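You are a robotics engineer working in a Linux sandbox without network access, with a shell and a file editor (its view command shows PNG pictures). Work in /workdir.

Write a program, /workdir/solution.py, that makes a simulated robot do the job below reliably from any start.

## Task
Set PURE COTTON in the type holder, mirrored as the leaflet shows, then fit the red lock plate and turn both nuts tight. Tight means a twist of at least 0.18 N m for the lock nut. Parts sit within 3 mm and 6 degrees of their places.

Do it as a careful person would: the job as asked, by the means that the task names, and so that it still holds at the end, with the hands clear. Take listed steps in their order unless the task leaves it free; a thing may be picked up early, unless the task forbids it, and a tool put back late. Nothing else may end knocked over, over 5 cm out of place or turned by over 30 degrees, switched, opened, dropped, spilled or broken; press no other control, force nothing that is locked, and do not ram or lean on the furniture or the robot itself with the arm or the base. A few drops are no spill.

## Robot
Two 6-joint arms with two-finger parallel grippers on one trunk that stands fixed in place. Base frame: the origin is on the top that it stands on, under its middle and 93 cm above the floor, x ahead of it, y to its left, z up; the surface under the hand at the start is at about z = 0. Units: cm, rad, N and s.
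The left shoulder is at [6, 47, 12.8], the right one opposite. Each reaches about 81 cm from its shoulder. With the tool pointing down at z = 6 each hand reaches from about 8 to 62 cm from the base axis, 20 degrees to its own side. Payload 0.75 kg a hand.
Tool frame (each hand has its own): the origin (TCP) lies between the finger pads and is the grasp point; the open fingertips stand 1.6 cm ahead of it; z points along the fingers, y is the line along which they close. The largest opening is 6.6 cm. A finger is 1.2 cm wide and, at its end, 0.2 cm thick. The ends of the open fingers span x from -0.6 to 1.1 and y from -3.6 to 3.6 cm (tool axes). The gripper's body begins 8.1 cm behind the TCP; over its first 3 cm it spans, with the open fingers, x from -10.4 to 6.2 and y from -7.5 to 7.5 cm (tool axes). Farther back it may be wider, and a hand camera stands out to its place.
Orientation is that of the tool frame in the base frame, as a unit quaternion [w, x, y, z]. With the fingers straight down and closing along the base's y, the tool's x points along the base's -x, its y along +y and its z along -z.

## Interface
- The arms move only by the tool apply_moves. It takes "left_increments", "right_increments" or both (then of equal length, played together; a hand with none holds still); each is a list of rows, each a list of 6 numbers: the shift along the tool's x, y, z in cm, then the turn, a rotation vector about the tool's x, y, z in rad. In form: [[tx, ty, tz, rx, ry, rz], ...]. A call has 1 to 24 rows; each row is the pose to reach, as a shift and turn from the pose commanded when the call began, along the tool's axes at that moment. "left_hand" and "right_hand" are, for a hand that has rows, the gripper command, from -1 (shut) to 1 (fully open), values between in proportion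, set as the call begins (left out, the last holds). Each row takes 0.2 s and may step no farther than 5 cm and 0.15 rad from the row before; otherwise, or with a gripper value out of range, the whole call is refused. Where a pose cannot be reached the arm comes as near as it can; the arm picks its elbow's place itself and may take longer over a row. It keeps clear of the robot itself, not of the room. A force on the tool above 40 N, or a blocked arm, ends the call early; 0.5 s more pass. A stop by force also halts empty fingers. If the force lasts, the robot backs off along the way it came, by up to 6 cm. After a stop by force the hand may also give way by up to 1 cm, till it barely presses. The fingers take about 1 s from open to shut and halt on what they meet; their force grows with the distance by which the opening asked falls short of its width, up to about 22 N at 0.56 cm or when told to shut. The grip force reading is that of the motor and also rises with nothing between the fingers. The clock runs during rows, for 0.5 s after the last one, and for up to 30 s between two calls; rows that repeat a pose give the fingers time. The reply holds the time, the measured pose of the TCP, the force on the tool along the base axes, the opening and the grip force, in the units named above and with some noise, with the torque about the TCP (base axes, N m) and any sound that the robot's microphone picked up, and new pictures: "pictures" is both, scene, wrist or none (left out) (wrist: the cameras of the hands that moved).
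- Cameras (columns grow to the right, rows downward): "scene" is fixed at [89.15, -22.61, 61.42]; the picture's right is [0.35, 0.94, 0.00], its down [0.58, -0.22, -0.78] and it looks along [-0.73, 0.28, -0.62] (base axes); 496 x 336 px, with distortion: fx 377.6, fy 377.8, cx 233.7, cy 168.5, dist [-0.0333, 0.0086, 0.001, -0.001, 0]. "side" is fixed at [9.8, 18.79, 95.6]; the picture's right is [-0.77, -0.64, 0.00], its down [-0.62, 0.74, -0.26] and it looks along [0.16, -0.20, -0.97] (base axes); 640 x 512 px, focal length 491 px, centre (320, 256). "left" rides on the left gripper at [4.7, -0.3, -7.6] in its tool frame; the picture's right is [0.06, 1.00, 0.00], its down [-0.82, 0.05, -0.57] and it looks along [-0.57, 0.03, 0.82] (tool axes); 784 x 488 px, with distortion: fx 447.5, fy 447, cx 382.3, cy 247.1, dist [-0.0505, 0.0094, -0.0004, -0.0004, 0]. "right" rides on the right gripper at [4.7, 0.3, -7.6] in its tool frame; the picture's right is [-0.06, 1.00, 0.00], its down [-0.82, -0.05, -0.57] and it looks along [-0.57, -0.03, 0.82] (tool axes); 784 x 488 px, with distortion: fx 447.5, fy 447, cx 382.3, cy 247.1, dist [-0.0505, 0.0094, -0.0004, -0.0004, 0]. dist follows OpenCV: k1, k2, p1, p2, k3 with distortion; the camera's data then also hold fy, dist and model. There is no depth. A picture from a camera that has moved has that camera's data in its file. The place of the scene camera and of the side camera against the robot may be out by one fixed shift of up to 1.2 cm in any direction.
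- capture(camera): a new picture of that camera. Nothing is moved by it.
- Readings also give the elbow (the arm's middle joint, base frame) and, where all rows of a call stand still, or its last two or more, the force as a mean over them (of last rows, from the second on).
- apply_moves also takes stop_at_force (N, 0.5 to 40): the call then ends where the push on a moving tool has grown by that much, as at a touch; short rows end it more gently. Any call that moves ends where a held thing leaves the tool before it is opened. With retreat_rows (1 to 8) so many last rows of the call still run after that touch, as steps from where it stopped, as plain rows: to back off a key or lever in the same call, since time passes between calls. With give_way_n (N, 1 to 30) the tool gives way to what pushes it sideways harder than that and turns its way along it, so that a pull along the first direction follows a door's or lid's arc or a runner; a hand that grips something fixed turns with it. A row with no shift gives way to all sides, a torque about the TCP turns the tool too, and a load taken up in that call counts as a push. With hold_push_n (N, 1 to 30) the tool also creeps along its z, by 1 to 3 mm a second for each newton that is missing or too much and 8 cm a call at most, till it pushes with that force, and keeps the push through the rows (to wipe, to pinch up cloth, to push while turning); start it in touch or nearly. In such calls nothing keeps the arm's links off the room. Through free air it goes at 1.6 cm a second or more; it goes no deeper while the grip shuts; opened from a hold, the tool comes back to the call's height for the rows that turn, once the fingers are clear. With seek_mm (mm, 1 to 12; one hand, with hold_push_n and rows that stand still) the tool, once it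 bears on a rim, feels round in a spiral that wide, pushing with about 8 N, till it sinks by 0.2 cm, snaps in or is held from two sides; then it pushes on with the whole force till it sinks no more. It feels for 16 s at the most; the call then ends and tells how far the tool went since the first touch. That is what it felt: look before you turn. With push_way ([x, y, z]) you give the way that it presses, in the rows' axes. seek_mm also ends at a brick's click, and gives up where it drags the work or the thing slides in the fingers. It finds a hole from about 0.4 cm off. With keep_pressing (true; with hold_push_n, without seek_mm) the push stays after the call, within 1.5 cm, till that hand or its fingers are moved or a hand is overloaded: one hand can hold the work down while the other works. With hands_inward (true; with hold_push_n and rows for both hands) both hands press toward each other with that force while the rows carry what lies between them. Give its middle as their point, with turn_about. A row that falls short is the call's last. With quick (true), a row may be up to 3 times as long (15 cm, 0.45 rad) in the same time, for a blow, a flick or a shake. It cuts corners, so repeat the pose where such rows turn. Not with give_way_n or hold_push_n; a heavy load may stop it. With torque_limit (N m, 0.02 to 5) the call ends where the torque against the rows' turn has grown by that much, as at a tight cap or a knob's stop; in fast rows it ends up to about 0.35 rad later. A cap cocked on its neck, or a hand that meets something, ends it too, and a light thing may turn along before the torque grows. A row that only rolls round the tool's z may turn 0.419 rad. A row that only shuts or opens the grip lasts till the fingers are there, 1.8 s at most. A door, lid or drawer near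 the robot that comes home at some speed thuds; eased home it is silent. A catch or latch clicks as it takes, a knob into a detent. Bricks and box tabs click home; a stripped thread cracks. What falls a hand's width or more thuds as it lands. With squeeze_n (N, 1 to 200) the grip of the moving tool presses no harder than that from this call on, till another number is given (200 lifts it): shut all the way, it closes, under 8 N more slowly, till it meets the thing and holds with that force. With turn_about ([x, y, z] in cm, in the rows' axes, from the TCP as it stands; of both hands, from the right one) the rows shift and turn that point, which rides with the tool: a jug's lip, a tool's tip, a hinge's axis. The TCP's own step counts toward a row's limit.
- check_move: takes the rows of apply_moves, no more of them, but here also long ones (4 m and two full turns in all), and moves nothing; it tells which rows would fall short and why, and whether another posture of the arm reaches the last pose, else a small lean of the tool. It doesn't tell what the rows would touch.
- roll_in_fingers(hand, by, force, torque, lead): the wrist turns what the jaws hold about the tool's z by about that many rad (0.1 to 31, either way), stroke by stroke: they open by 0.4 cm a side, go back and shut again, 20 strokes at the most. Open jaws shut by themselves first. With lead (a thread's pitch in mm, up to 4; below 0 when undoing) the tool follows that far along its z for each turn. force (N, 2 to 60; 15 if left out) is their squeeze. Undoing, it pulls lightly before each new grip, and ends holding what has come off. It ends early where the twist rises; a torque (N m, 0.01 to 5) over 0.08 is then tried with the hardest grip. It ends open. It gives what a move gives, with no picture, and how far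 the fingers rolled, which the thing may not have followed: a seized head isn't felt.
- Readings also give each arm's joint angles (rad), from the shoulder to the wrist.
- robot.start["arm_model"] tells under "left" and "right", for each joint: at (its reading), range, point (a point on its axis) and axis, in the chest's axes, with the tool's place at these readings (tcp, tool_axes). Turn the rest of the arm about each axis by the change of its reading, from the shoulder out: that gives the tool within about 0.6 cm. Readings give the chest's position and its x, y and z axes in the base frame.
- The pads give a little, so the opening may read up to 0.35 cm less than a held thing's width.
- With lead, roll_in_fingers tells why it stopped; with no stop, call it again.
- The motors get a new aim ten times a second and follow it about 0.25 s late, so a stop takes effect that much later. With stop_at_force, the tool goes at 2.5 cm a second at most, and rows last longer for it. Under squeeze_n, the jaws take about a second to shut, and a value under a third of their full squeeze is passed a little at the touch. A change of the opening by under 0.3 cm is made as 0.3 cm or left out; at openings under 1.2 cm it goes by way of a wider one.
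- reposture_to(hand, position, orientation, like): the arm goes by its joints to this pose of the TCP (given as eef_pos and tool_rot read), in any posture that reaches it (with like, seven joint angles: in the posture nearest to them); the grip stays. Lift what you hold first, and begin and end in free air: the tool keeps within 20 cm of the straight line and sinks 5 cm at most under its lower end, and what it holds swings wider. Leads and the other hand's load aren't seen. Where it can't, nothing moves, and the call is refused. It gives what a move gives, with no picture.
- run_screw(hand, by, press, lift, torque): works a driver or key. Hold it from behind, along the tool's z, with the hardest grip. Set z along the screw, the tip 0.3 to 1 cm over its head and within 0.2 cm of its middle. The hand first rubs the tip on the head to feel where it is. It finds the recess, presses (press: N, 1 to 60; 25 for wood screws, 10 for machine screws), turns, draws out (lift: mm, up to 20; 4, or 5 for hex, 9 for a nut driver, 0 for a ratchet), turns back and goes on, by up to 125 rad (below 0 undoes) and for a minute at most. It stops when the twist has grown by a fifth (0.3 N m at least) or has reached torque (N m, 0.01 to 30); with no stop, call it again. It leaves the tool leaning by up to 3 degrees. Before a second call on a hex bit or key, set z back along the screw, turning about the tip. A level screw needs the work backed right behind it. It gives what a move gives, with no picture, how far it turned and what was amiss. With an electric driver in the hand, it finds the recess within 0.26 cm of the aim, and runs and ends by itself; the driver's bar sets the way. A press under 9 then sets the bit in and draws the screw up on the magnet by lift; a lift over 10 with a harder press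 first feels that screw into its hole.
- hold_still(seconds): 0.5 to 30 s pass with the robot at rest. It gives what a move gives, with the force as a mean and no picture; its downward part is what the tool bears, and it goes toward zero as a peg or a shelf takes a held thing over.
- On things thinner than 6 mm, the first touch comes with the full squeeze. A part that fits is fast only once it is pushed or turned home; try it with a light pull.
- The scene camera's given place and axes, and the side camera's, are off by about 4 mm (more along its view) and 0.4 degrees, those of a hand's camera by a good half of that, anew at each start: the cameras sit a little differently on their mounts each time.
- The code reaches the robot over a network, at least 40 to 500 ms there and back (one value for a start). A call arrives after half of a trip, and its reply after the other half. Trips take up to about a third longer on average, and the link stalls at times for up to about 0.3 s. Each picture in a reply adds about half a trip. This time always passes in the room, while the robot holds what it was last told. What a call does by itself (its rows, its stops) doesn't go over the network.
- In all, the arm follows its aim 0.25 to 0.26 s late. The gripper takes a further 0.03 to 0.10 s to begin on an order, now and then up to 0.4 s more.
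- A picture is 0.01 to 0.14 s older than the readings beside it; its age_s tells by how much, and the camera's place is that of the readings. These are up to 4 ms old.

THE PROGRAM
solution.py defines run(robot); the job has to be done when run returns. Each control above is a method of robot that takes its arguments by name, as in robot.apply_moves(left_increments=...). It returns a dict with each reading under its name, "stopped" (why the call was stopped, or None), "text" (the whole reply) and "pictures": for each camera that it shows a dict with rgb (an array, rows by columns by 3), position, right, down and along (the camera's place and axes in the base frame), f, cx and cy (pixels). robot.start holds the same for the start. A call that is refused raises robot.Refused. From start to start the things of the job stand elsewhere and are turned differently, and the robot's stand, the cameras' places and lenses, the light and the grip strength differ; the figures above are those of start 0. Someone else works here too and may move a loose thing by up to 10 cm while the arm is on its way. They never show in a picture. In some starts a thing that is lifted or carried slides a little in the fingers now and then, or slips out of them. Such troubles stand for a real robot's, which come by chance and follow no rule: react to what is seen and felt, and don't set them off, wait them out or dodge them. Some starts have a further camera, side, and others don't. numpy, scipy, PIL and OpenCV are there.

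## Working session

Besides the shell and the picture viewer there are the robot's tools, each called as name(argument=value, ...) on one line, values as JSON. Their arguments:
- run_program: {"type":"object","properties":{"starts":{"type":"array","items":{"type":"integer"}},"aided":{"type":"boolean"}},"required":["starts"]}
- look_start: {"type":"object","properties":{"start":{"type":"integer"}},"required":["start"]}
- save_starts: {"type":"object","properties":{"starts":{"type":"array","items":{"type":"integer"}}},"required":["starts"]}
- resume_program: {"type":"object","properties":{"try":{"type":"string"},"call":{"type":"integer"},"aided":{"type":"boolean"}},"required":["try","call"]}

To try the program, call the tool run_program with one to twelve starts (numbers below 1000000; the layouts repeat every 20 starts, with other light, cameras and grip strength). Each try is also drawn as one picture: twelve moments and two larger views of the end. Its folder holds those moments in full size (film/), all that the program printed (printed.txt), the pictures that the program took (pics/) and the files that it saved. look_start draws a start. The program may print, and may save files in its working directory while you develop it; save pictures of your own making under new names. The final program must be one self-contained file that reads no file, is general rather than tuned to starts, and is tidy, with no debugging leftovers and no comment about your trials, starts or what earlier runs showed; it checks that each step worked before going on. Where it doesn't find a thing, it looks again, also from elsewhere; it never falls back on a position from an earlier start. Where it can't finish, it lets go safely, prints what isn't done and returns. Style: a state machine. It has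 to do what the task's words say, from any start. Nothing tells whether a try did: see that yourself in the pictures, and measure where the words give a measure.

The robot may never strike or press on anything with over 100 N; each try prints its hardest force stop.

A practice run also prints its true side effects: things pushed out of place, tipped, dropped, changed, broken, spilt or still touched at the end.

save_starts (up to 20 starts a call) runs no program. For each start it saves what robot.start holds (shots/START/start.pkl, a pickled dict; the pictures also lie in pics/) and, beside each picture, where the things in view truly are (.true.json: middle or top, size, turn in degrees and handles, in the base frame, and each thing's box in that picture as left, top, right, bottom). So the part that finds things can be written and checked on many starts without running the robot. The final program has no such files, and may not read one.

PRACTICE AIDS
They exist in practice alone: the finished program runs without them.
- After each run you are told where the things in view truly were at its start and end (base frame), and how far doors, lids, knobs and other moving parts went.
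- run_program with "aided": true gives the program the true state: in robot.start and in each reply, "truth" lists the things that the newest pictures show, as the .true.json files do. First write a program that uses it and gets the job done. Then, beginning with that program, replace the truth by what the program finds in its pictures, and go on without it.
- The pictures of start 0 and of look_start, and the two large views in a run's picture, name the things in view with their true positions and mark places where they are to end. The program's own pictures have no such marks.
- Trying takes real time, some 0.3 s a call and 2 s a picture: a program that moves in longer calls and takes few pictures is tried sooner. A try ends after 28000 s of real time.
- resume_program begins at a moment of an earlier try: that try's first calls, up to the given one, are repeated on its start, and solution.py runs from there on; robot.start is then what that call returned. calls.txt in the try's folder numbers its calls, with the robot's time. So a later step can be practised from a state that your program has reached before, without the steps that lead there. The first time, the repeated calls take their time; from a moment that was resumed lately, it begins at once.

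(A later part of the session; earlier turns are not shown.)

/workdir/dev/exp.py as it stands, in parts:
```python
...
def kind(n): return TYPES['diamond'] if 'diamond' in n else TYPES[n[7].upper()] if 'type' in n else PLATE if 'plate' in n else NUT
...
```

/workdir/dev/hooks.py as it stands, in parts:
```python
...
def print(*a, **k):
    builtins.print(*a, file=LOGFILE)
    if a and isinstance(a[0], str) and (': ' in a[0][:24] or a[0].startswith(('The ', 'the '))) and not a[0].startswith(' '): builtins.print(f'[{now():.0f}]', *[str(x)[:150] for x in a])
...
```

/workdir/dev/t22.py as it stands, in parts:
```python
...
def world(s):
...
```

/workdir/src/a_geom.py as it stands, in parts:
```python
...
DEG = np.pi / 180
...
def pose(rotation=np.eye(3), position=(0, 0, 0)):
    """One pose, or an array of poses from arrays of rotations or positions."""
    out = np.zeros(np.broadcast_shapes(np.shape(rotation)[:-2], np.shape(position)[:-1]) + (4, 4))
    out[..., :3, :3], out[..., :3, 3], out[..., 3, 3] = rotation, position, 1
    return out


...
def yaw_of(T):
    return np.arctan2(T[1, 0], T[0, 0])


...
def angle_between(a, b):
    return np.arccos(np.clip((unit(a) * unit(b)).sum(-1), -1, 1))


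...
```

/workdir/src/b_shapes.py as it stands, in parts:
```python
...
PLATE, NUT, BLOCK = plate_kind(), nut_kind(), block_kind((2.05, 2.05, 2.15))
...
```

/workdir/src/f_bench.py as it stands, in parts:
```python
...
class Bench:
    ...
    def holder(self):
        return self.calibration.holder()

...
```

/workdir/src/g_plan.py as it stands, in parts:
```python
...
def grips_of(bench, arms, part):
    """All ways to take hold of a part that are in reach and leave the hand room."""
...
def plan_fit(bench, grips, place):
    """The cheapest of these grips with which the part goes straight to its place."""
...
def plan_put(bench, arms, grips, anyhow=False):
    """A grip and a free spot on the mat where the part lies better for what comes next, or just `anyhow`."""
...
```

```bash
cd /workdir; cat src/h_skills.py src/e_arm.py
```

```text
# ---------------------------------------------------------------- skills

class HolderLost(Trouble):
    """The holder is not where it was."""


Match = collections.namedtuple('Match', 'score holder info model')


class Skills:
    """Moving and looking with one arm at a time, while the other stays parked."""

    def __init__(self, robot):
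        self.link, self.calibration = Link(robot), Calibration()
        self.arms = [Arm(side, self.link, self.calibration) for side in ('right', 'left')]
        self.bench = None

    def park(self, arm):
        side = np.sign(arm.kinematics.shoulder[1])
        self.travel(pose(rot(Z * side * -20 * DEG) @ DOWN, (27, 41 * side, 22)), arm=arm)

    def use(self, arm):
        if arm is not self.arm:
            self.park(self.arm)
            self.arm = arm

    def travel(self, target, opening=None, arm=None):
        """Go to a pose over whatever is in the way, raising the shoulder as far as that takes."""
        arm = arm or self.arm
        way = np.linspace(arm.angles, arm.joints_for(target), 30)
        raises = np.outer(np.arange(0, 0.6, 0.05), (0, -1, 0, 0, 0, 0))
        tools = arm.kinematics.forward(way + raises[:, None] + arm.offsets)
        room = self.bench.terrain().headroom(tools, max(arm.gap, opening or 0), arm.load)
        needed = np.minimum(2.3, np.maximum(room[0, 0] + np.arange(30), 0) - 0.05)
        needed = np.minimum(needed, np.maximum(room[0, -1] + np.arange(30)[::-1], 0) - 0.05)
        up = raises[np.minimum((room - needed).min(1), 0).argmax()]
        arm.follow(way[0], way[-1], -up[1], opening=opening)

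    def look_at(self, point, distance, bearing, slant, arms=None, earlier=()):
        """A picture of a point, taken as nearly as can be from that bearing and slant, unlike earlier ones."""
        wanted = rot(Z * bearing) @ rot(Y * slant) @ -Z
        terrain, options = self.bench.terrain(), []
        for arm, farther in itertools.product(arms or [self.arm], (0, 6)):
            tools, rays = viewpoints(arm, terrain, point, distance + farther)
            costs = 14 * angle_between(rays, wanted) + arm.effort(tools) + 3 * angle_between(tools[:, :3, 2], -Z)
            costs += 0.5 * farther + 6 * (arm is not self.arm) + 30 * (angle_between(rays, -Z) > 58 * DEG)
            for view in earlier:
                costs += 40 * np.maximum(45 * DEG - angle_between(rays, point - view.pose[:3, 3]), 0)
            options += [(costs.min(), arm, tools[costs.argmin()])] if len(tools) else []
        if not options:
            raise Trouble('no viewpoint is in reach')
        _, arm, tool = min(options, key=lambda option: option[0])
        self.use(arm)
        self.travel(tool, opening=None if arm.load else arm.FULL_GAP)
        return arm.look()

    def bearing_of(self, point):
        """The direction from the working arm's shoulder to a point."""
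        return np.arctan2(*(point - self.arm.kinematics.shoulder)[1::-1])

    def match_holder(self, view, cover=(), by_ends=False):
        """Fit the edges of the holder and of what is set in it. Returns its pose as the picture has it.

        With `by_ends` the score is no better than that of the holder's crosswise edges.
        """
        calibration, expected = self.calibration, self.calibration.holder()

        def model(mean):
            return inv(calibration.holder(mean)) @ view.camera_model(mean)

        def bodies():
            return [Body(HOLDER, expected)] + [Body(p.kind.shape, expected @ p.spot, p.play) for p in self.bench.places if p.filled]

        doubt = calibration.doubt(model)
        spread = np.sqrt(np.diag(doubt))
        reach = int(np.clip(2.5 * np.hypot(spread[:2].max() * view.scale(expected[:3, 3]), spread[3:5].max() * view.focal[0]), 9, 66))
        rolls = np.arange(-int(70 * spread[5]), int(70 * spread[5]) + 1) * 2 * DEG
        best = Match(0, expected, None, model)
        for start in [view.pose] + camera_guesses(view, bodies(), reach, rolls, 3, cover):
            moved = bodies()
            camera, info = fit(view, moved, (10, 7, 5, 3, 2, 2), cover, 3 * doubt, start)
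            score = sum(body.score * body.count for body in moved) / max(sum(body.count for body in moved), 60)
            holder = view.pose @ inv(camera) @ expected
            if by_ends:
                ends = Body(HOLDER_ENDS, holder)
                fit(view, [ends], (2,), list(cover) + [Body(part.kind.shape, part.pose) for part in self.bench.set_parts(holder)])
                score = min(score, ends.score + 0.1)
            if score > best.score:
                best = Match(score, holder, info, model)
        return best

    def learn(self, view, match):
        """Let the calibration take in a picture of the holder, if it shows that well."""
        return match.score > 0.62 and self.calibration.update(match.model, inv(match.holder) @ view.pose, match.info, Calibration.PLAY)

    def see_holder(self, view, cover=()):
        """The holder's pose as this picture has it, which cancels the arm's errors near here."""
        self.calibration.loosen_holder(0.2)
        match = self.match_holder(view, cover)
        if match.score < 0.5:
            raise HolderLost('the holder is not where it was')
        self.calibration.put_holder(match.holder, 0.05)
        return match.holder

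    def see_load(self, view):
        """Find how the part sits between the fingers, where it may have slid or swung."""
        arm, load = self.arm, self.arm.load
        closing = abs(load.pose[1, :3])
        spread = np.r_[0.3 - 0.22 * closing, 0.02 + (0.01 if load.kind is NUT else 0.1) * closing]
        best = None
        for swing, x, z in sorted(grid((0, -0.2, 0.2, -0.45, 0.45), (0, -0.35, 0.35), (0, -0.35, 0.4)), key=norm):
            start = pose(rot(Y * swing), TIP + (x, 0, z)) @ shift(*-TIP) @ load.pose
            body = Body(load.kind.shape, inv(arm.mount()) @ start, spread, held=True)
            fit(view, [body], (12, 7, 4, 2, 2))
            if best is None or body.score > best.score + (0.07 if swing else 0.03):
                best = body
            if best.score > 0.7:
                break
        if best.score > 0.4:
            load.pose = arm.mount() @ best.pose
        return best

    def see_place(self, view, holder, place):
        """The fit of the part in a place, and how far it is off in the holder's axes (shift and turn).

        It is taken to sit as it should unless another pose fits clearly better.
        """
        cover = [Body(HOLDER, holder)] + [Body(p.kind.shape, holder @ p.spot) for p in self.bench.places if p.filled and p is not place]
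        loose = np.maximum(3 * place.play, (0.3, 0.15, 0.2, 0.05, 0.05, 0.001))
        starts = [(0, z, place.play, 0.15) for z in (0, 0.55) if z < place.tolerance[2]] + [(0, 0, loose, 0), (0, 0.55, loose, 0), (0.35, 0, loose, 0)]
        fits = [(fitted(view, place.kind, holder @ shift(x, 0, z) @ place.spot, spread, (8, 5, 3, 2), cover), favour) for x, z, spread, favour in starts]
        body, _ = max(fits, key=lambda option: option[0].score + option[1])
        return body, offset_from(holder, place.spot, body.pose)

    def sight(self):
        """Look at the held part and the holder together; returns the holder's pose."""
        view = self.arm.look()
        load = self.see_load(view)
        if load.score <= 0.4:
            raise Trouble(f'the {self.arm.load.kind.name} cannot be made out between the fingers')
        return self.see_holder(view, [load])

    def steer(self, target, within, rounds=4):
        """Bring the fingertips to a pose by small steps, to `within` so much along the holder's axes.

        Returns how far off they still are.
        """
        arm, axes = self.arm, self.bench.holder[:3, :3]
        for left in range(rounds, -1, -1):
            miss = (apply(arm.tool, TIP) - apply(target, TIP)) @ axes
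            wrong, askew = abs(miss) > within, norm(rotvec(arm.tool[:3, :3].T @ target[:3, :3])) > 1.6 * DEG
            if not left or not (askew or wrong.any()):
                return miss
            if askew or wrong[2] or norm(miss * wrong) > 0.33:
                arm.nudge(target, 0.6)
            else:
                arm.trim(axes @ -(miss * wrong))

    def let_go(self, opening, back):
        """Open the fingers and draw the hand back."""
        self.arm.load = None
        self.arm.grip(opening)
        self.arm.lift(back)

    def over_nut(self, arm, foot):
        """The tool's poses, from the first to the last of the longest stroke that it can make round a nut."""
        terrain, rolls = self.bench.terrain(), np.linspace(-2.6, 2.6, 27)
        outward = unit((foot - arm.kinematics.shoulder) * (1, 1, 0))
        for lean in np.arange(0, 10, 3) * DEG:
            tool = pose(rot(np.cross(outward, Z) * lean) @ DOWN, foot) @ shift(0, 0, -TIP[2])
            tools = tool @ pose(turns(2, rolls - arm.hand_of * arm.joints_for(tool)[5]))
            good = arm.can_reach(tools) & (terrain.over(carry(tools, BODY_POINTS), 1).min(-1) > 0.8)
            stroke = max((list(run) for free, run in itertools.groupby(range(len(rolls)), good.__getitem__) if free), key=len, default=[])
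            if len(stroke) > 8:
                return lean - 0.004 * len(stroke), tools[stroke]
        return np.inf, None


# ---------------------------------------------------------------- the arms

def turns(axis, angles):
    """Rotations about one of the coordinate axes, for an array of angles."""
    angles = np.asarray(angles, float)
    out = np.zeros(angles.shape + (3, 3))
    i, j = (axis + 1) % 3, (axis + 2) % 3
    out[..., axis, axis] = 1
    out[..., i, i] = out[..., j, j] = np.cos(angles)
    out[..., j, i] = np.sin(angles)
    out[..., i, j] = -out[..., j, i]
    return out


class Kinematics:
    """Closed-form kinematics of one arm; the left arm is the mirror image of the right."""
    JOINTS = [0, 1, 3, 4, 5, 6]
    TOOL_AXES = np.array([[0, 0, 1.], [0, 1, 0], [-1, 0, 0]])

    def __init__(self, side, start):
        model = start['arm_model'][side]
        points = np.array(model['point'])
        self.mirror = np.diag([1, -1 if side == 'left' else 1, 1, 1.])
        self.shoulder = points[1] + start['chest position']
        upper = points[3] - points[1]
        self.upper, self.fore, self.hand = norm(upper), norm(points[5] - points[3]), norm(model['tcp'] - points[5])
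        reach = turns(2, model['at'][0]).T @ self.mirror[:3, :3] @ upper
        self.crank = np.arctan2(reach[0], reach[2]) - model['at'][1]
        self.limits = np.array(model['range'])[self.JOINTS]

    def forward(self, q):
        q = np.moveaxis(q, -1, 0)
        upper = turns(2, q[0]) @ turns(1, q[1] + self.crank)
        fore = turns(2, q[0]) @ turns(1, q[1] + q[2] - np.pi / 2)
        tool = fore @ turns(0, q[3]) @ turns(1, q[4]) @ turns(0, q[5]) @ self.TOOL_AXES
        place = upper[..., 2] * self.upper + fore[..., 0] * self.fore + tool[..., 2] * self.hand
        return shift(*self.shoulder) @ self.mirror @ pose(tool, place) @ self.mirror

    def inverse(self, T):
        """Joint angles for one pose or an array of poses, and by how much the arm is short of stretched."""
        T = self.mirror @ shift(*-self.shoulder) @ T @ self.mirror
        wrist = T[..., :3, 3] - self.hand * T[..., :3, 2]
        swing, distance = np.arctan2(wrist[..., 1], wrist[..., 0]), norm(wrist)
        bend = np.arccos(np.clip((distance ** 2 - self.upper ** 2 - self.fore ** 2) / (2 * self.upper * self.fore), -1, 1))
        lift = (np.arctan2(norm(wrist[..., :2]), wrist[..., 2]) - self.crank
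                - np.arctan2(self.fore * np.sin(bend), self.upper + self.fore * np.cos(bend)))
        fore = turns(2, swing) @ turns(1, lift + bend + self.crank - np.pi / 2)
        M = np.swapaxes(fore, -1, -2) @ T[..., :3, :3] @ self.TOOL_AXES.T
        q = np.stack([swing, lift, bend + self.crank, np.arctan2(M[..., 1, 0], -M[..., 2, 0]),
                      np.arccos(np.clip(M[..., 0, 0], -1, 1)), np.arctan2(M[..., 0, 1], M[..., 0, 2])], -1)
        return q, self.upper + self.fore - distance


class Calibration:
    """Kalman filter over each arm's joint offsets and camera mount, and the holder's place on the mat."""
    PER_ARM = np.array([0.012, 0.015, 0.02, 0.05, 0.05, 0.05, 0.25, 0.25, 0.25, 0.005, 0.005, 0.005])
    PLAY = np.array([0.08, 0.08, 0.09, 0.007, 0.007, 0.005])

    def __init__(self):
        self.mean = np.zeros(27)
        self.covariance = np.diag(np.r_[self.PER_ARM, self.PER_ARM, 3, 3, 0.2] ** 2)

    def holder(self, mean=None):
        x, y, yaw = (self.mean if mean is None else mean)[24:]
        return flat_pose(x, y, MAT_TOP, yaw)

    def put_holder(self, T, spread):
        self.mean[24:] = T[0, 3], T[1, 3], yaw_of(T)
        self.covariance[24:] = self.covariance[:, 24:] = 0
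        self.loosen_holder(spread)

    def loosen_holder(self, spread):
        self.covariance[24:, 24:] += np.diag(np.array([spread, spread, spread / 10]) ** 2)

    def linearise(self, predict):
        """A predicted pose, and how it changes (along its own axes) with the filter's state."""
        base = predict(self.mean)
        back = inv(base)
        J = np.zeros((6, len(self.mean)))
        for k in range(len(self.mean)):
            D = (back @ predict(self.mean + 1e-5 * (np.arange(len(self.mean)) == k))) / 1e-5
            J[:, k] = D[0, 3], D[1, 3], D[2, 3], D[2, 1], D[0, 2], D[1, 0]
        return base, J

    def doubt(self, predict):
        """The covariance of a predicted pose."""
        J = self.linearise(predict)[1]
        return J @ self.covariance @ J.T + np.diag(self.PLAY ** 2)

    def update(self, predict, measured, info, play, gate=40):
        """Take in a measured pose unless it is too far from the predicted one."""
        noise = np.linalg.inv(info + np.diag([0.1] * 3 + [10] * 3)) + np.diag(np.square(play))
        before = self.mean.copy()
        for _ in range(2):
            predicted, J = self.linearise(predict)
            miss = pose_to_twist(inv(predicted) @ measured) + J @ (self.mean - before)
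            total = J @ self.covariance @ J.T + noise
            if miss @ np.linalg.solve(total, miss) > gate:
                self.mean = before
                return False
            gain = self.covariance @ J.T @ np.linalg.inv(total)
            self.mean = before + gain @ miss
        self.covariance = self.covariance - gain @ total @ gain.T
        return True


class Trouble(Exception):
    """A step did not go as it should."""


class Arm:
    """One arm. Poses given to and returned by it are true ones, as far as the calibration knows.

    `load` is the part that it holds, with its pose in the tool frame. `sag` is how far the joints would
    rest from their commands if they had no friction.
    """
    FULL_GAP = 6.6

    def __init__(self, side, link, calibration):
        self.side, self.link, self.calibration = side, link, calibration
        self.kinematics = Kinematics(side, link.reading)
        self.first, self.hand_of = (0, -1) if side == 'left' else (12, 1)
        self.command, self.sag = self.kinematics.forward(self.angles), np.zeros(6)
        self.load = self.open_view = None
        self.calibrated, self.surveyed = False, 0

    def read(self, name):
        return self.link.reading[f'{self.side}_{name}']

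    @property
    def angles(self):
        """The joints as they are read."""
        return np.array(self.read('joint angles'))[Kinematics.JOINTS]

    @property
    def joints(self):
        """The joints as they are commanded."""
        return self.kinematics.inverse(self.command)[0]

    @property
    def rolled(self):
        """How far the last joint has turned about the tool's z."""
        return self.hand_of * self.joints[5]

    @property
    def friction(self):
        """How far friction lets each joint trail its command; the shoulder's grows with the reach."""
        return np.array([2, 0.37 * norm((self.command[:3, 3] - self.kinematics.shoulder)[:2]), 6.5, 2.5, 3.2, 2.5]) / 1000

    @property
    def offsets(self):
        return self.calibration.mean[self.first:self.first + 6]

    @property
    def gap(self):
        return self.read('finger_gap')

    @property
    def twist(self):
        """The torque that resists the tool's rolling forward."""
        return -np.dot(self.read('wrist_torque'), self.command[:3, 2])

    def mount(self, mean=None):
        mean = self.calibration.mean if mean is None else mean
        return CAMERA_MOUNT[self.side] @ twist_to_pose(mean[self.first + 6:self.first + 12])

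    def tool_model(self):
        """The tool's present true pose as a function of the calibration's state."""
        q = self.angles
        return lambda mean: self.kinematics.forward(q + mean[self.first:self.first + 6])

    @property
    def tool(self):
        return self.tool_model()(self.calibration.mean)

    @property
    def carried(self):
        return Part(self.load.kind, self.tool @ self.load.pose)

    def joints_for(self, T):
        return self.kinematics.inverse(T)[0] - self.offsets

    def can_reach(self, T, slack=1.0):
        q, left = self.kinematics.inverse(T)
        q = q - self.offsets
        low, high = self.kinematics.limits.T
        return (left > slack) & (q > low + 0.13).all(-1) & (q < high - 0.13).all(-1) & (q[..., 4] > 0.3) & (abs(q[..., 3]) < 1.7)

    def effort(self, T):
        """Roughly the seconds that it takes to get to a pose."""
        return (abs(self.joints_for(T) - self.joints) * (2.5, 2.5, 2, 1.4, 1.4, 1.4)).max(-1)

    def path(self, stations, step):
        """Commanded poses that take the joints through these stations in steps that a row can make."""
        out = []
        for a, b in zip(stations, stations[1:]):
            for count in range(1, 200):
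                poses = self.kinematics.forward(np.linspace(a, b, count + 1))
                steps = inv(poses[:-1]) @ poses[1:]
                if norm(steps[:, :3, 3]).max() <= step and norm(rotvec(steps[:, :3, :3])).max() <= 0.14:
                    break
            out += list(poses[1:])
        return out

    def play(self, poses, opening=None, **options):
        """Send commanded poses (as they would be read); returns why the arm stopped early, if it did."""
        if opening is not None:
            options[f'{self.side}_hand'] = float(np.clip(2 * opening / self.FULL_GAP - 1, -1, 1))
        stopped = None
        for first in range(0, len(poses), 24):
            batch = poses[first:first + 24]
            options[f'{self.side}_increments'] = [pose_to_twist(inv(self.command) @ T).tolist() for T in batch]
            reply = self.link.call('apply_moves', **options)
            stopped = reply['stopped'] or ('out of reach' if 'out of reach' in reply['text'] else None)
            self.command = self.kinematics.forward(self.angles) if stopped else batch[-1]
            if stopped:
                break
        if self.load and self.gap < 1.2:
            raise Trouble(f'the {self.load.kind.name} slipped out of the {self.side} hand')
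        return stopped

    def move(self, poses, **options):
        stopped = self.play(poses, **options)
        if stopped:
            raise Trouble(f'the {self.side} arm was stopped: {stopped}')

    def follow(self, start, end, up, **options):
        """Take the joints from start to end with the shoulder raised by `up`.

        The shoulder comes down last, so that friction leaves the tool a little high and never low.
        """
        shoulder, trail = np.eye(6)[1], self.friction[1] + self.sag[1]
        first, last = start - shoulder * (up + trail), end - shoulder * max(up + trail, 0.075)
        poses = self.path([self.joints, first, last], 4.) + self.path([last, end], 2.5)
        self.move(poses + poses[-1:], **options)
        self.sag[1] = self.angles[1] - end[1] + self.friction[1]

    def nudge(self, target, step=0.5, **options):
        """Go to a pose nearby.

        Each joint's command first leaps ahead by what friction will take up. In the end it comes back
        to where the joint is not strained, so that this does not creep on.
        """
        here, there, friction = self.angles, self.joints_for(target), self.friction
        self.sag = np.clip(self.sag, here - self.joints - friction, here - self.joints + friction)
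        lead = friction * np.clip((there - here) / 0.003, -1, 1) - self.sag
        poses = self.path([self.joints, here + lead], 4.) + self.path([here + lead, there + lead], step)
        self.move(poses + [poses[-1], self.kinematics.forward(there - self.sag)], **options)
        self.sag += 0.7 * (self.angles - there)

    def trim(self, by):
        """Shift the fingertips a little with the wrist alone, which has the least friction."""
        wrist, tip = apply(self.tool, [-Z * self.kinematics.hand, TIP])
        self.nudge(pose(turn_between(tip - wrist, tip + by - wrist), wrist) @ shift(*-wrist) @ self.tool)

    def lift(self, by):
        self.nudge(shift(*by) @ self.tool, 1.5)

    def roll(self, by, rate, **options):
        """Turn the last joint alone, at `rate` a row."""
        shares = np.linspace(0, 1, int(np.ceil(abs(by) / rate)) + 1)[1:]
        return self.play([self.command @ pose(rot(Z * by * share)) for share in [*shares, 1, 1]], **options)

    def grip(self, opening, rows=3):
        self.play([self.command] * rows, opening)

    def look(self):
        """A picture from the hand's camera, with its calibrated pose and the fingers masked out."""
        view = View(self.link.robot.capture(camera=self.side)['pictures'][self.side])
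        tool = self.tool_model()
        view.camera_model = lambda mean: tool(mean) @ self.mount(mean)
        view.pose = view.camera_model(self.calibration.mean)
        self.hide_fingers(view)
        return view

    def hide_fingers(self, view):
        for solid in FINGER_SOLIDS:
            for points in on_fingers(solid, self.gap):
                view.clear &= ~view.shadow(apply(view.pose @ inv(self.mount()), points), 4)

    def would_show(self, tools, points):
        """For each tool pose and each point, whether a type there would be seen well enough to be read."""
        cameras = tools @ self.mount()
        pixels = self.open_view.pixels(carry(inv(cameras), points))
        rays = cameras[:, None, :3, 3] - points
        return self.open_view.sees(pixels) & (norm(rays) < 36) & (angle_between(rays, Z) < 42 * DEG)

    def calibrate_mount(self, picture):
        """Find where the camera sits from the outline of the open fingers."""
        view = View(picture)
        fingers = Body(Shape([line for lines in on_fingers(FINGER_EDGES, self.gap) for line in lines], spacing=0.15), np.eye(4))
        view.pose = self.mount()
        self.open_view = View(picture)
        self.hide_fingers(self.open_view)
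        self.open_view.clear = cv2.distanceTransform(np.uint8(self.open_view.clear), cv2.DIST_L2, 3) > 32
        doubt = np.diag(self.calibration.PER_ARM[6:] ** 2)
        best = 0, None, None
        for offset in np.vstack([np.zeros(3), corners((-0.22,) * 3, (0.22,) * 3)]):
            mount, info = fit(view, [fingers], (20, 12, 7, 4, 2), doubt=doubt, start=view.pose @ shift(*offset))
            if fingers.score > best[0]:
                best = fingers.score, mount, info
        return best[0] > 0.7 and self.calibration.update(self.mount, best[1], best[2], [0.02, 0.02, 0.03, 0.002, 0.002, 0.002])


class Link:
    """The robot and its newest readings."""

    def __init__(self, robot):
        self.robot, self.reading = robot, robot.start

    def call(self, name, **arguments):
        self.reading = getattr(self.robot, name)(**arguments)
        return self.reading
```

```bash
cd /workdir; cat dev/hooks.py; ls runs/025_start139; ls dev; cat dev/t22.py
```

```text
# ===== dev hooks =====
import pickle, time, traceback, builtins
LOGFILE = open('log.txt', 'w', buffering=1)
def print(*a, **k):
    builtins.print(*a, file=LOGFILE)
    if a and isinstance(a[0], str) and (': ' in a[0][:24] or a[0].startswith(('The ', 'the '))) and not a[0].startswith(' '): builtins.print(f'[{now():.0f}]', *[str(x)[:150] for x in a])
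np.set_printoptions(precision=2, suppress=True, linewidth=200)
LOG = {'views': [], 'job': None, 'truth': None, 'state': ''}
def tw(T): return pose_to_twist(T) * [1, 1, 1, 57.3, 57.3, 57.3]
def now(): return LOG['job'].link.reading.get('time', 0)
def hook(cls, name, after=None, before=None):
    f = getattr(cls, name) if cls else globals()[name]
    def g(*a, **k):
        if before: before(*a, **k)
        r = f(*a, **k)
        if after: after(r, *a, **k)
        return r
    g.__name__ = name
    if cls: setattr(cls, name, g)
    else: globals()[name] = g
def desc(p): return f"{p.kind.name if p.sure else '?' + p.kind.name}@{p.centre}y{yaw_of(p.pose) / DEG:.0f}t{tilt_of(p.pose) / DEG:.0f}"
def _look(v, arm):
    j = LOG['job']; v.index = len(LOG['views'])
    LOG['views'].append(dict(jpg=cv2.imencode('.webp', v.rgb, [cv2.IMWRITE_WEBP_QUALITY, 97])[1], K=v.K, pose=v.pose, clear=np.packbits(v.clear), side=arm.side, gap=arm.gap, tool=arm.tool, mount=arm.mount(),
        q=arm.angles, state=LOG['state'], time=now(), load=arm.load and (arm.load.kind.name, arm.load.pose.copy()), mat=j.bench.mat, holder=j.bench.holder,
        cal=(j.calibration.mean.copy(), j.calibration.covariance.copy()), truth=LOG['truth'], places=[(p.kind.name, p.spot.copy(), p.filled) for p in j.bench.places], parts=[(p.kind.name, p.pose.copy(), p.sure) for p in j.bench.parts]))
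    print(f'   look #{v.index} {arm.side} t={now():.0f}')
hook(Arm, 'look', _look)
def _match(r, s, view, cover=(), by_ends=False):
    H = r.holder; LOG['views'][view.index]['seen_holder'] = H
    t = next((t for t in LOG['truth'] or [] if 'holder' in t['name']), None)
    print(f'      holder {r.score:.2f} off {tw(inv(s.calibration.holder()) @ H)} at {H[:2, 3]} {yaw_of(H) / DEG:.1f}', f"true {t['centre'][:2]} {t['yaw']}" if t else '')
hook(Skills, 'match_holder', _match)
def _place(r, s, view, holder, place): print(f'      place {place.kind.name} {r[0].score:.2f} n{r[0].count} off {r[1] * [1, 1, 1, 57.3, 57.3, 57.3]}')
hook(Skills, 'see_place', _place)
def _nudge(r, a, target, *x, **k):
    H = LOG['job'].bench.holder[:3, :3]
    print(f'         nudge miss {H.T @ (apply(a.tool, TIP) - apply(target, TIP))} {"trim" * bool(norm((target - LOG["before"])[:3] @ (0, 0, -a.kinematics.hand, 1)) < 1e-4)} F {np.round(H.T @ a.read("contact_force"))} t={now():.0f}')
hook(Arm, 'nudge', _nudge, lambda a, *x, **k: LOG.update(before=a.tool))
hook(Skills, 'steer', lambda r, s, t, w, *x: print(f'        steer {r}'))
hook(Arm, 'roll', lambda r, a, by, *x, **k: print(f'         roll {by:.2f} -> {r and r[:17]} q5 {a.joints[5]:.2f} twist {a.twist:.2f} gap {a.gap} z {a.tool[2, 3]:.2f} t={now():.0f}'))
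hook(Arm, 'grip', lambda r, a, o, *x, **k: o == 0 and print(f'         shut gap {a.gap} gf {a.read("grip_force")}'))
hook(Bench, 'confirm', lambda r, b, v, e: print('      confirm', r and desc(r)))
hook(None, 'searched', lambda r, v, p, *a: print(f'      searched {r.score:.2f} n{r.count} moved {tw(inv(p.pose) @ r.pose)}'))
LOG['moves'] = []
def _play(r, a, poses, opening=None, **k):
    LOG['moves'].append(dict(side=a.side, state=LOG['state'], t=now(), rows=a.kinematics.inverse(np.array(poses))[0], cmd=a.joints, q=a.angles, raw=a.read('joint angles') if f'{a.side}_joint angles' in a.link.reading else None, F=a.read('contact_force'), load=bool(a.load), stopped=r))
hook(Arm, 'play', _play)
def _capture(f):
    def g(**k):
        r = f(**k); LOG['truth'] = r.get('truth'); return r
    return g
class Spy:
    def __init__(s, r): s.r = r; s.capture = _capture(r.capture)
    def __getattr__(s, n): return getattr(s.r, n)
def _load(b, s, view):
    LOG['views'][view.index]['seen_load'] = s.arm.load.pose.copy()
    print(f'      load {b.score:.2f} n{b.count} vs plan {tw(inv(s.plan.grip.hold) @ s.arm.mount() @ b.pose)} gap {s.arm.gap}')
hook(Skills, 'see_load', _load)
def _call(r, s, name, **k):
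    extra = [l for l in r['text'].split('\n') if not l.startswith(('left_', 'right_', 'chest', 'time', 'taken')) and 'joints allow' not in l and 'torque grew' not in l]
    if extra: print('      reply:', extra)
hook(Link, 'call', _call)
hook(None, 'read_block', lambda r, *a: print('      read_block', desc(r[0]), r[0].kind.size, r[0].pose[:3, 2], r[1]))
hook(None, 'identify', lambda r, *a: print(f'      identify {r[0]:.2f}', r[1] and desc(r[1])))
def _state(name):
    def before(s):
        LOG['state'] = name
        if name != 'choose': print(f'{name} t={now():.0f} cpu={time.process_time() - LOG["cpu"]:.0f} {s.arm.side}')
        if name in ('approach',): p = s.plan; print(f'   {p.grip.arm.side} {desc(p.grip.part)} -> {"place" if p.place else "aside " + str(p.spot[:3, 3]) + " tilt %.0f" % (tilt_of(p.spot) / DEG)} tooltilt {angle_between((p.grip.part.pose @ p.grip.tool)[:3, 2], -Z) / DEG:.0f} open {p.grip.opening:.1f} cost {p.cost:.1f}')
        if name == 'inspect': print('  ', desc(s.doubtful))
    def after(r, s):
        if name == 'survey' and s.unseen is None: print('   mat', s.bench.mat[:2, 3], yaw_of(s.bench.mat) / DEG, 'parts', len(s.bench.parts)); [print('     ', desc(p)) for p in s.bench.parts]
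    hook(Job, name, after, before)
for n in ('find_holder', 'calibrate', 'survey', 'choose', 'inspect', 'approach', 'pick', 'put_aside', 'set_part', 'release', 'check_holder', 'reach_nut', 'run_nut_down', 'tighten_nut', 'recover', 'finish', 'choose_for_load', 'begin_survey'):
    if hasattr(Job, n): _state(n)
def run(robot):
    LOG['cpu'] = time.process_time()
    LOG['job'] = job = Job(Spy(robot))
    try: job.run()
    except Exception: print('ERROR: ' + traceback.format_exc()[-140:]); print(' ' + traceback.format_exc())
    finally: pickle.dump(LOG['views'], open('views.pkl', 'wb')); pickle.dump(LOG['moves'], open('moves.pkl', 'wb'))
calls.txt
film
film.png
log.txt
moves.pkl
pics
printed.txt
solution.py
views.pkl
__pycache__
base.py
cal1.pkl
cal1.py
cal2.py
crop.py
d20.py
exp.py
fing.py
fith.py
fith2.py
fith3.py
hooks.py
lg.sh
lib.py
mont.py
notypes.py
nutlog.py
sheet.py
show.py
summ.py
t1.py
t10.py
t11.py
t12.py
t13.py
t14.py
t15.py
t2.py
t20.py
t21.py
t22.py
t3.py
t30.py
t31.py
t32.py
t33.py
t34.py
t35.py
t36.py
t37.py
t38.py
t39.py
t4.py
t40.py
t41.py
t42.py
t43.py
t44.py
t45.py
t46.py
t47.py
t48.py
t49.py
t5.py
t50.py
t51.py
t6.py
t7.py
t8.py
t9.py
vis0.py
x1.py
x2.py
x3.py
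x4.py
zoom.py
from exp import *
# offline planner test on true layouts
def world(s):
    st=load(s); robot=type('R',(),{'start':st}); j=Job(robot); T=truth(s)
    m=find_mat([View(p) for p in st['pictures'].values()]); m=shift(32.3,-4.3,0) if m[0,3]<35 else shift(37.5,.5,0)
    j.bench=b=Bench(m,j.calibration); h=T[0]; j.calibration.put_holder(flat_pose(*h['centre'][:2],0,h['yaw']*DEG),.1); b.holder_known=True
    for t in T[1:]:
        k=kind(t['name']); c=np.array(t['centre']); R=rot(Z*t['yaw']*DEG)
        if t['tilt']>3:
            out=unit(np.array([beyond_mat(m,c+d*.1)-beyond_mat(m,c) for d in(X,Y)]+[0]))
            opts=[R@rot(ax*sg*t['tilt']*DEG) for ax in(X,Y) for sg in(1,-1)]; R=max(opts,key=lambda r:r[:,2]@out)
        else: c[2]=MAT_TOP+k.middle[2]
        b.parts.append(Part(k,pose(R,c)@shift(*-k.middle)))
    return j
if __name__=='__main__':
  for s in range(20):
    j=world(s); b=j.bench; out=[]; t0=time.time()
    for place in b.places:
        p=next(p for p in b.parts if p.kind is place.kind); txt=p.kind.name[:1] if p.kind not in(NUT,PLATE) else p.kind.name[5:]
        for step in range(4):
            g=grips_of(b,j.arms,p); plan=plan_fit(b,g,place)
            if plan: txt+=f":{plan.grip.arm.side[0]}{angle_between((p.pose@plan.grip.tool)[:3,2],-Z)/DEG:.0f}"; break
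            plan=plan_put(b,j.arms,g)
            if not plan: txt+=f':FAIL({len(g)})'; break
            txt+=f":put{plan.grip.arm.side[0]}{angle_between((p.pose@plan.grip.tool)[:3,2],-Z)/DEG:.0f}/{angle_between((plan.spot@inv(plan.grip.hold))[:3,2],-Z)/DEG:.0f}"
            p.pose=plan.spot; levelled(p,.7); p.pose[2,3]+=MAT_TOP-p.hull[:,2].min()
        b.parts.remove(p); place.filled=True; out.append(txt)
    print(s,'%.0fs'%(time.time()-t0),' '.join(out))
```

```bash
cd /workdir/dev; cat exp.py | head -70; cat > t52.py <<'EOF'
from exp import *
from t22 import world
j=world(19); b=j.bench
print(b.mat[:2,3], b.holder[:2,3], yaw_of(b.holder)/DEG)
for pl in b.places[:12]:
    pl.filled=True
b.parts=[p for p in b.parts if p.kind in (PLATE,NUT)]
for p in b.parts: print(p.kind.name,p.centre,yaw_of(p.pose)/DEG)
p=next(p for p in b.parts if p.kind is PLATE)
g=grips_of(b,j.arms,p)
print(len(g))
for x in g: print(x.arm.side, x.opening, x.fitting, angle_between((p.pose@x.tool)[:3,2],-Z)/DEG, x.cost)
print(plan_fit(b,g,b.places[12]))
print(plan_put(b,j.arms,g))
print(PLATE.size, PLATE.closings, PLATE.fitting)
EOF
python3 t52.py; grep -n -E "^(approach|begin_survey|inspect)" ../runs/025_start139/log.txt | tail -20; grep "lock plate@" ../runs/025_start139/log.txt
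```

```text
import sys; sys.path.insert(0,'/workdir/dev')
from lib import *
DOWN=np.diag([-1.,1,-1])
def toolR(yaw=0,pitch=0): return rot(Z*yaw*DEG)@DOWN@rot(Y*pitch*DEG)
class Rec:
    """logs every call"""
    def __init__(s,robot): s._r=robot; s.log=[]; s.start=robot.start; s.Refused=robot.Refused; s.tag=''; s.truth={}; s.note(robot.start)
    def note(s,r):
        if r.get('truth'): s.last_truth=r['truth']
    def __getattr__(s,n):
        f=getattr(s._r,n)
        def g(**k):
            r=f(**k); s.note(r); s.log.append((s.tag,n,k,{a:b for a,b in r.items() if a!='pictures'})); return r
        return g
class E:
    def __init__(s,robot,cal=None):
        s.robot=Rec(robot); s.link=Link(s.robot); s.cal=Calibration(); s.views=[]
        if cal: s.cal.mean,s.cal.covariance=pickle.load(open(cal,'rb'))
        s.arms={h:Arm(h,s.link,s.cal) for h in('left','right')}
        s.things=robot.start.get('truth')
        if not cal:
            for h,a in s.arms.items(): print('mount',h,a.calibrate_mount(robot.start['pictures'][h]))
            t=s.find('holder')[0]; s.cal.put_holder(flat_pose(*t['centre'][:2],0,t['yaw']*DEG),1.)
    def find(s,n): return [t for t in s.things if n in t['name']]
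    def look(s,a,tag=''):
        v=a.look(); v.tag=tag; v.gap=a.gap; v.mount=a.mount(); v.tool=a.tool; v.q=a.read_joints(); v.cmd=a.command; v.readp=a.read_pose()
        s.views.append({k:x for k,x in v.__dict__.items() if k not in('tone','camera_model','_strength')}); s.views[-1]['truth']=s.robot.last_truth
        return v
    def see_holder(s,a,tag='cal',cover=(),v=None):
        v=v or s.look(a,tag); cal=s.cal
        predict=lambda m: inv(cal.holder(m))@v.camera_model(m)
        sp=cal.spread(predict); b=Body(HOLDER,cal.holder()); d=norm(v.pose[:3,3]-b.pose[:3,3])
        reach=int(np.clip(2.5*v.focal[0]*np.hypot(sp[:2].max()/d,sp[3:5].max()),9,66)); n=int(2.5*sp[5]/(1.5*DEG))
        best=(0,None,None)
        for g in camera_guesses(v,[b],reach,np.arange(-n,n+1)*1.5*DEG,4,cover):
            c,info=fit(v,[b],sp*2,(10,7,5,3,2,2) if reach>25 else (5,3,2,2),g,cover)
            if b.score>best[0]: best=(b.score,c,info)
        ok=best[0]>.6 and cal.update(predict,inv(b.pose)@best[1],best[2],cal.PLAY)
        print(tag,a.side,'reach',reach,n,'score %.2f'%best[0],ok,'miss',pose_to_twist(inv(v.pose)@best[1])*[1,1,1,57,57,57],'holder',cal.mean[24:]*[1,1,57.3])
        s.views[-1]['fitted']=best[1]; s.views[-1]['holder']=b.pose
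        return best
    def aim(s,a,p,R,dist,row=110):
        ray=a.mount()[:3,:3]@unit(np.array([0,(row-247)/447,1]))
        return pose(R,np.array(p)-R@(a.mount()[:3,3]+ray*dist))
    def park(s,a): a.move(pose(toolR(0),[24,30 if a.side=='left' else -30,20]))
    def calibrate(s,a):
        H=s.cal.holder()[:3,3]; base=np.degrees(np.arctan2(*(H-a.kinematics.shoulder)[1::-1]))
        for yaw,pitch,roll,d in((0,10,0,24),(-70,0,12,20),(-140,15,0,22),(-30,25,-15,19),(70,0,-12,19),(140,15,0,22)):
            R=toolR(base+yaw,pitch)@rot(X*roll*DEG); T=s.aim(a,H+Z,R,d)
            if not a.can_reach(T): print('skip',yaw); continue
            a.move(T); s.see_holder(a)
    def save(s):
        pickle.dump(s.views,open('views.pkl','wb')); pickle.dump(s.robot.log,open('calls.pkl','wb')); pickle.dump((s.cal.mean,s.cal.covariance),open('cal.pkl','wb'))
def loadviews(run):
    out=[]
    for d in pickle.load(open(f'/workdir/runs/{run}/views.pkl','rb')):
        v=View.__new__(View); v.__dict__.update(d); v.tone=np.sqrt(v.rgb.astype(np.float32)+12); v._strength=None; out.append(v)
    return out
def rect(v,T,xs,ys,axes=(0,1)):
    g=np.zeros((len(ys),len(xs),3)); g[...,axes[0]]=xs[None]; g[...,axes[1]]=ys[:,None]
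    return v.sample(v.rgb,v.project(apply(T,g)))
def truth(s):
    import json
    return json.load(open(f'/workdir/shots/{s%20}/pics/000_scene.true.json'))['things']
def crop(v,c,r,sc): 
    c=np.round(c).astype(int); im=cv2.copyMakeBorder(v.rgb[:,:,::-1],r,r,r,r,0)[c[1]:c[1]+2*r,c[0]:c[0]+2*r]
    return cv2.resize(im,None,fx=sc,fy=sc,interpolation=cv2.INTER_CUBIC)
def kind(n): return TYPES['diamond'] if 'diamond' in n else TYPES[n[7].upper()] if 'type' in n else PLATE if 'plate' in n else NUT
def grip_pose(flip,pitch,h): return shift(0,0,h+.53*abs(np.sin(pitch*DEG)))@pose(toolR(180*flip,pitch))@shift(*-TIP)
def st(a,tag,target=None,r=None):
[32.3 -4.3] [29.  -4.4] -90.0
lock plate [43.   14.9   1.57] -98.0
lock nut [44.5  -6.    1.77] -179.0
lock nut [41.1  -0.7   1.77] -166.0
0
None
None
[4.9 9.  0.9] [array([1., 0., 0.])] 1
252:approach t=267 cpu=18 right
289:approach t=298 cpu=20 right
327:approach t=333 cpu=22 right
364:approach t=363 cpu=24 right
403:approach t=399 cpu=26 right
442:inspect t=434 cpu=28 right
451:approach t=458 cpu=35 right
473:inspect t=484 cpu=36 right
479:approach t=494 cpu=39 right
501:inspect t=521 cpu=40 right
505:approach t=529 cpu=41 right
542:approach t=558 cpu=43 right
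597:begin_survey t=605 cpu=48 right
637:begin_survey t=650 cpu=52 left
680:begin_survey t=708 cpu=57 right
724:begin_survey t=774 cpu=64 left
768:begin_survey t=837 cpu=69 right
812:begin_survey t=905 cpu=74 left
858:begin_survey t=982 cpu=80 right
901:begin_survey t=1041 cpu=86 left
      lock plate@[42.78 14.75  1.58]y-98t0
      lock plate@[42.75 14.52  1.53]y-98t0
      lock plate@[43.05 14.72  1.57]y-98t0
      lock plate@[43.02 14.77  1.77]y-98t1
      lock plate@[43.03 14.73  1.67]y-98t0
      lock plate@[42.84 14.83  1.63]y-98t0
      lock plate@[42.85 14.82  1.72]y-98t0
      lock plate@[42.7  14.77  1.76]y-98t0
```

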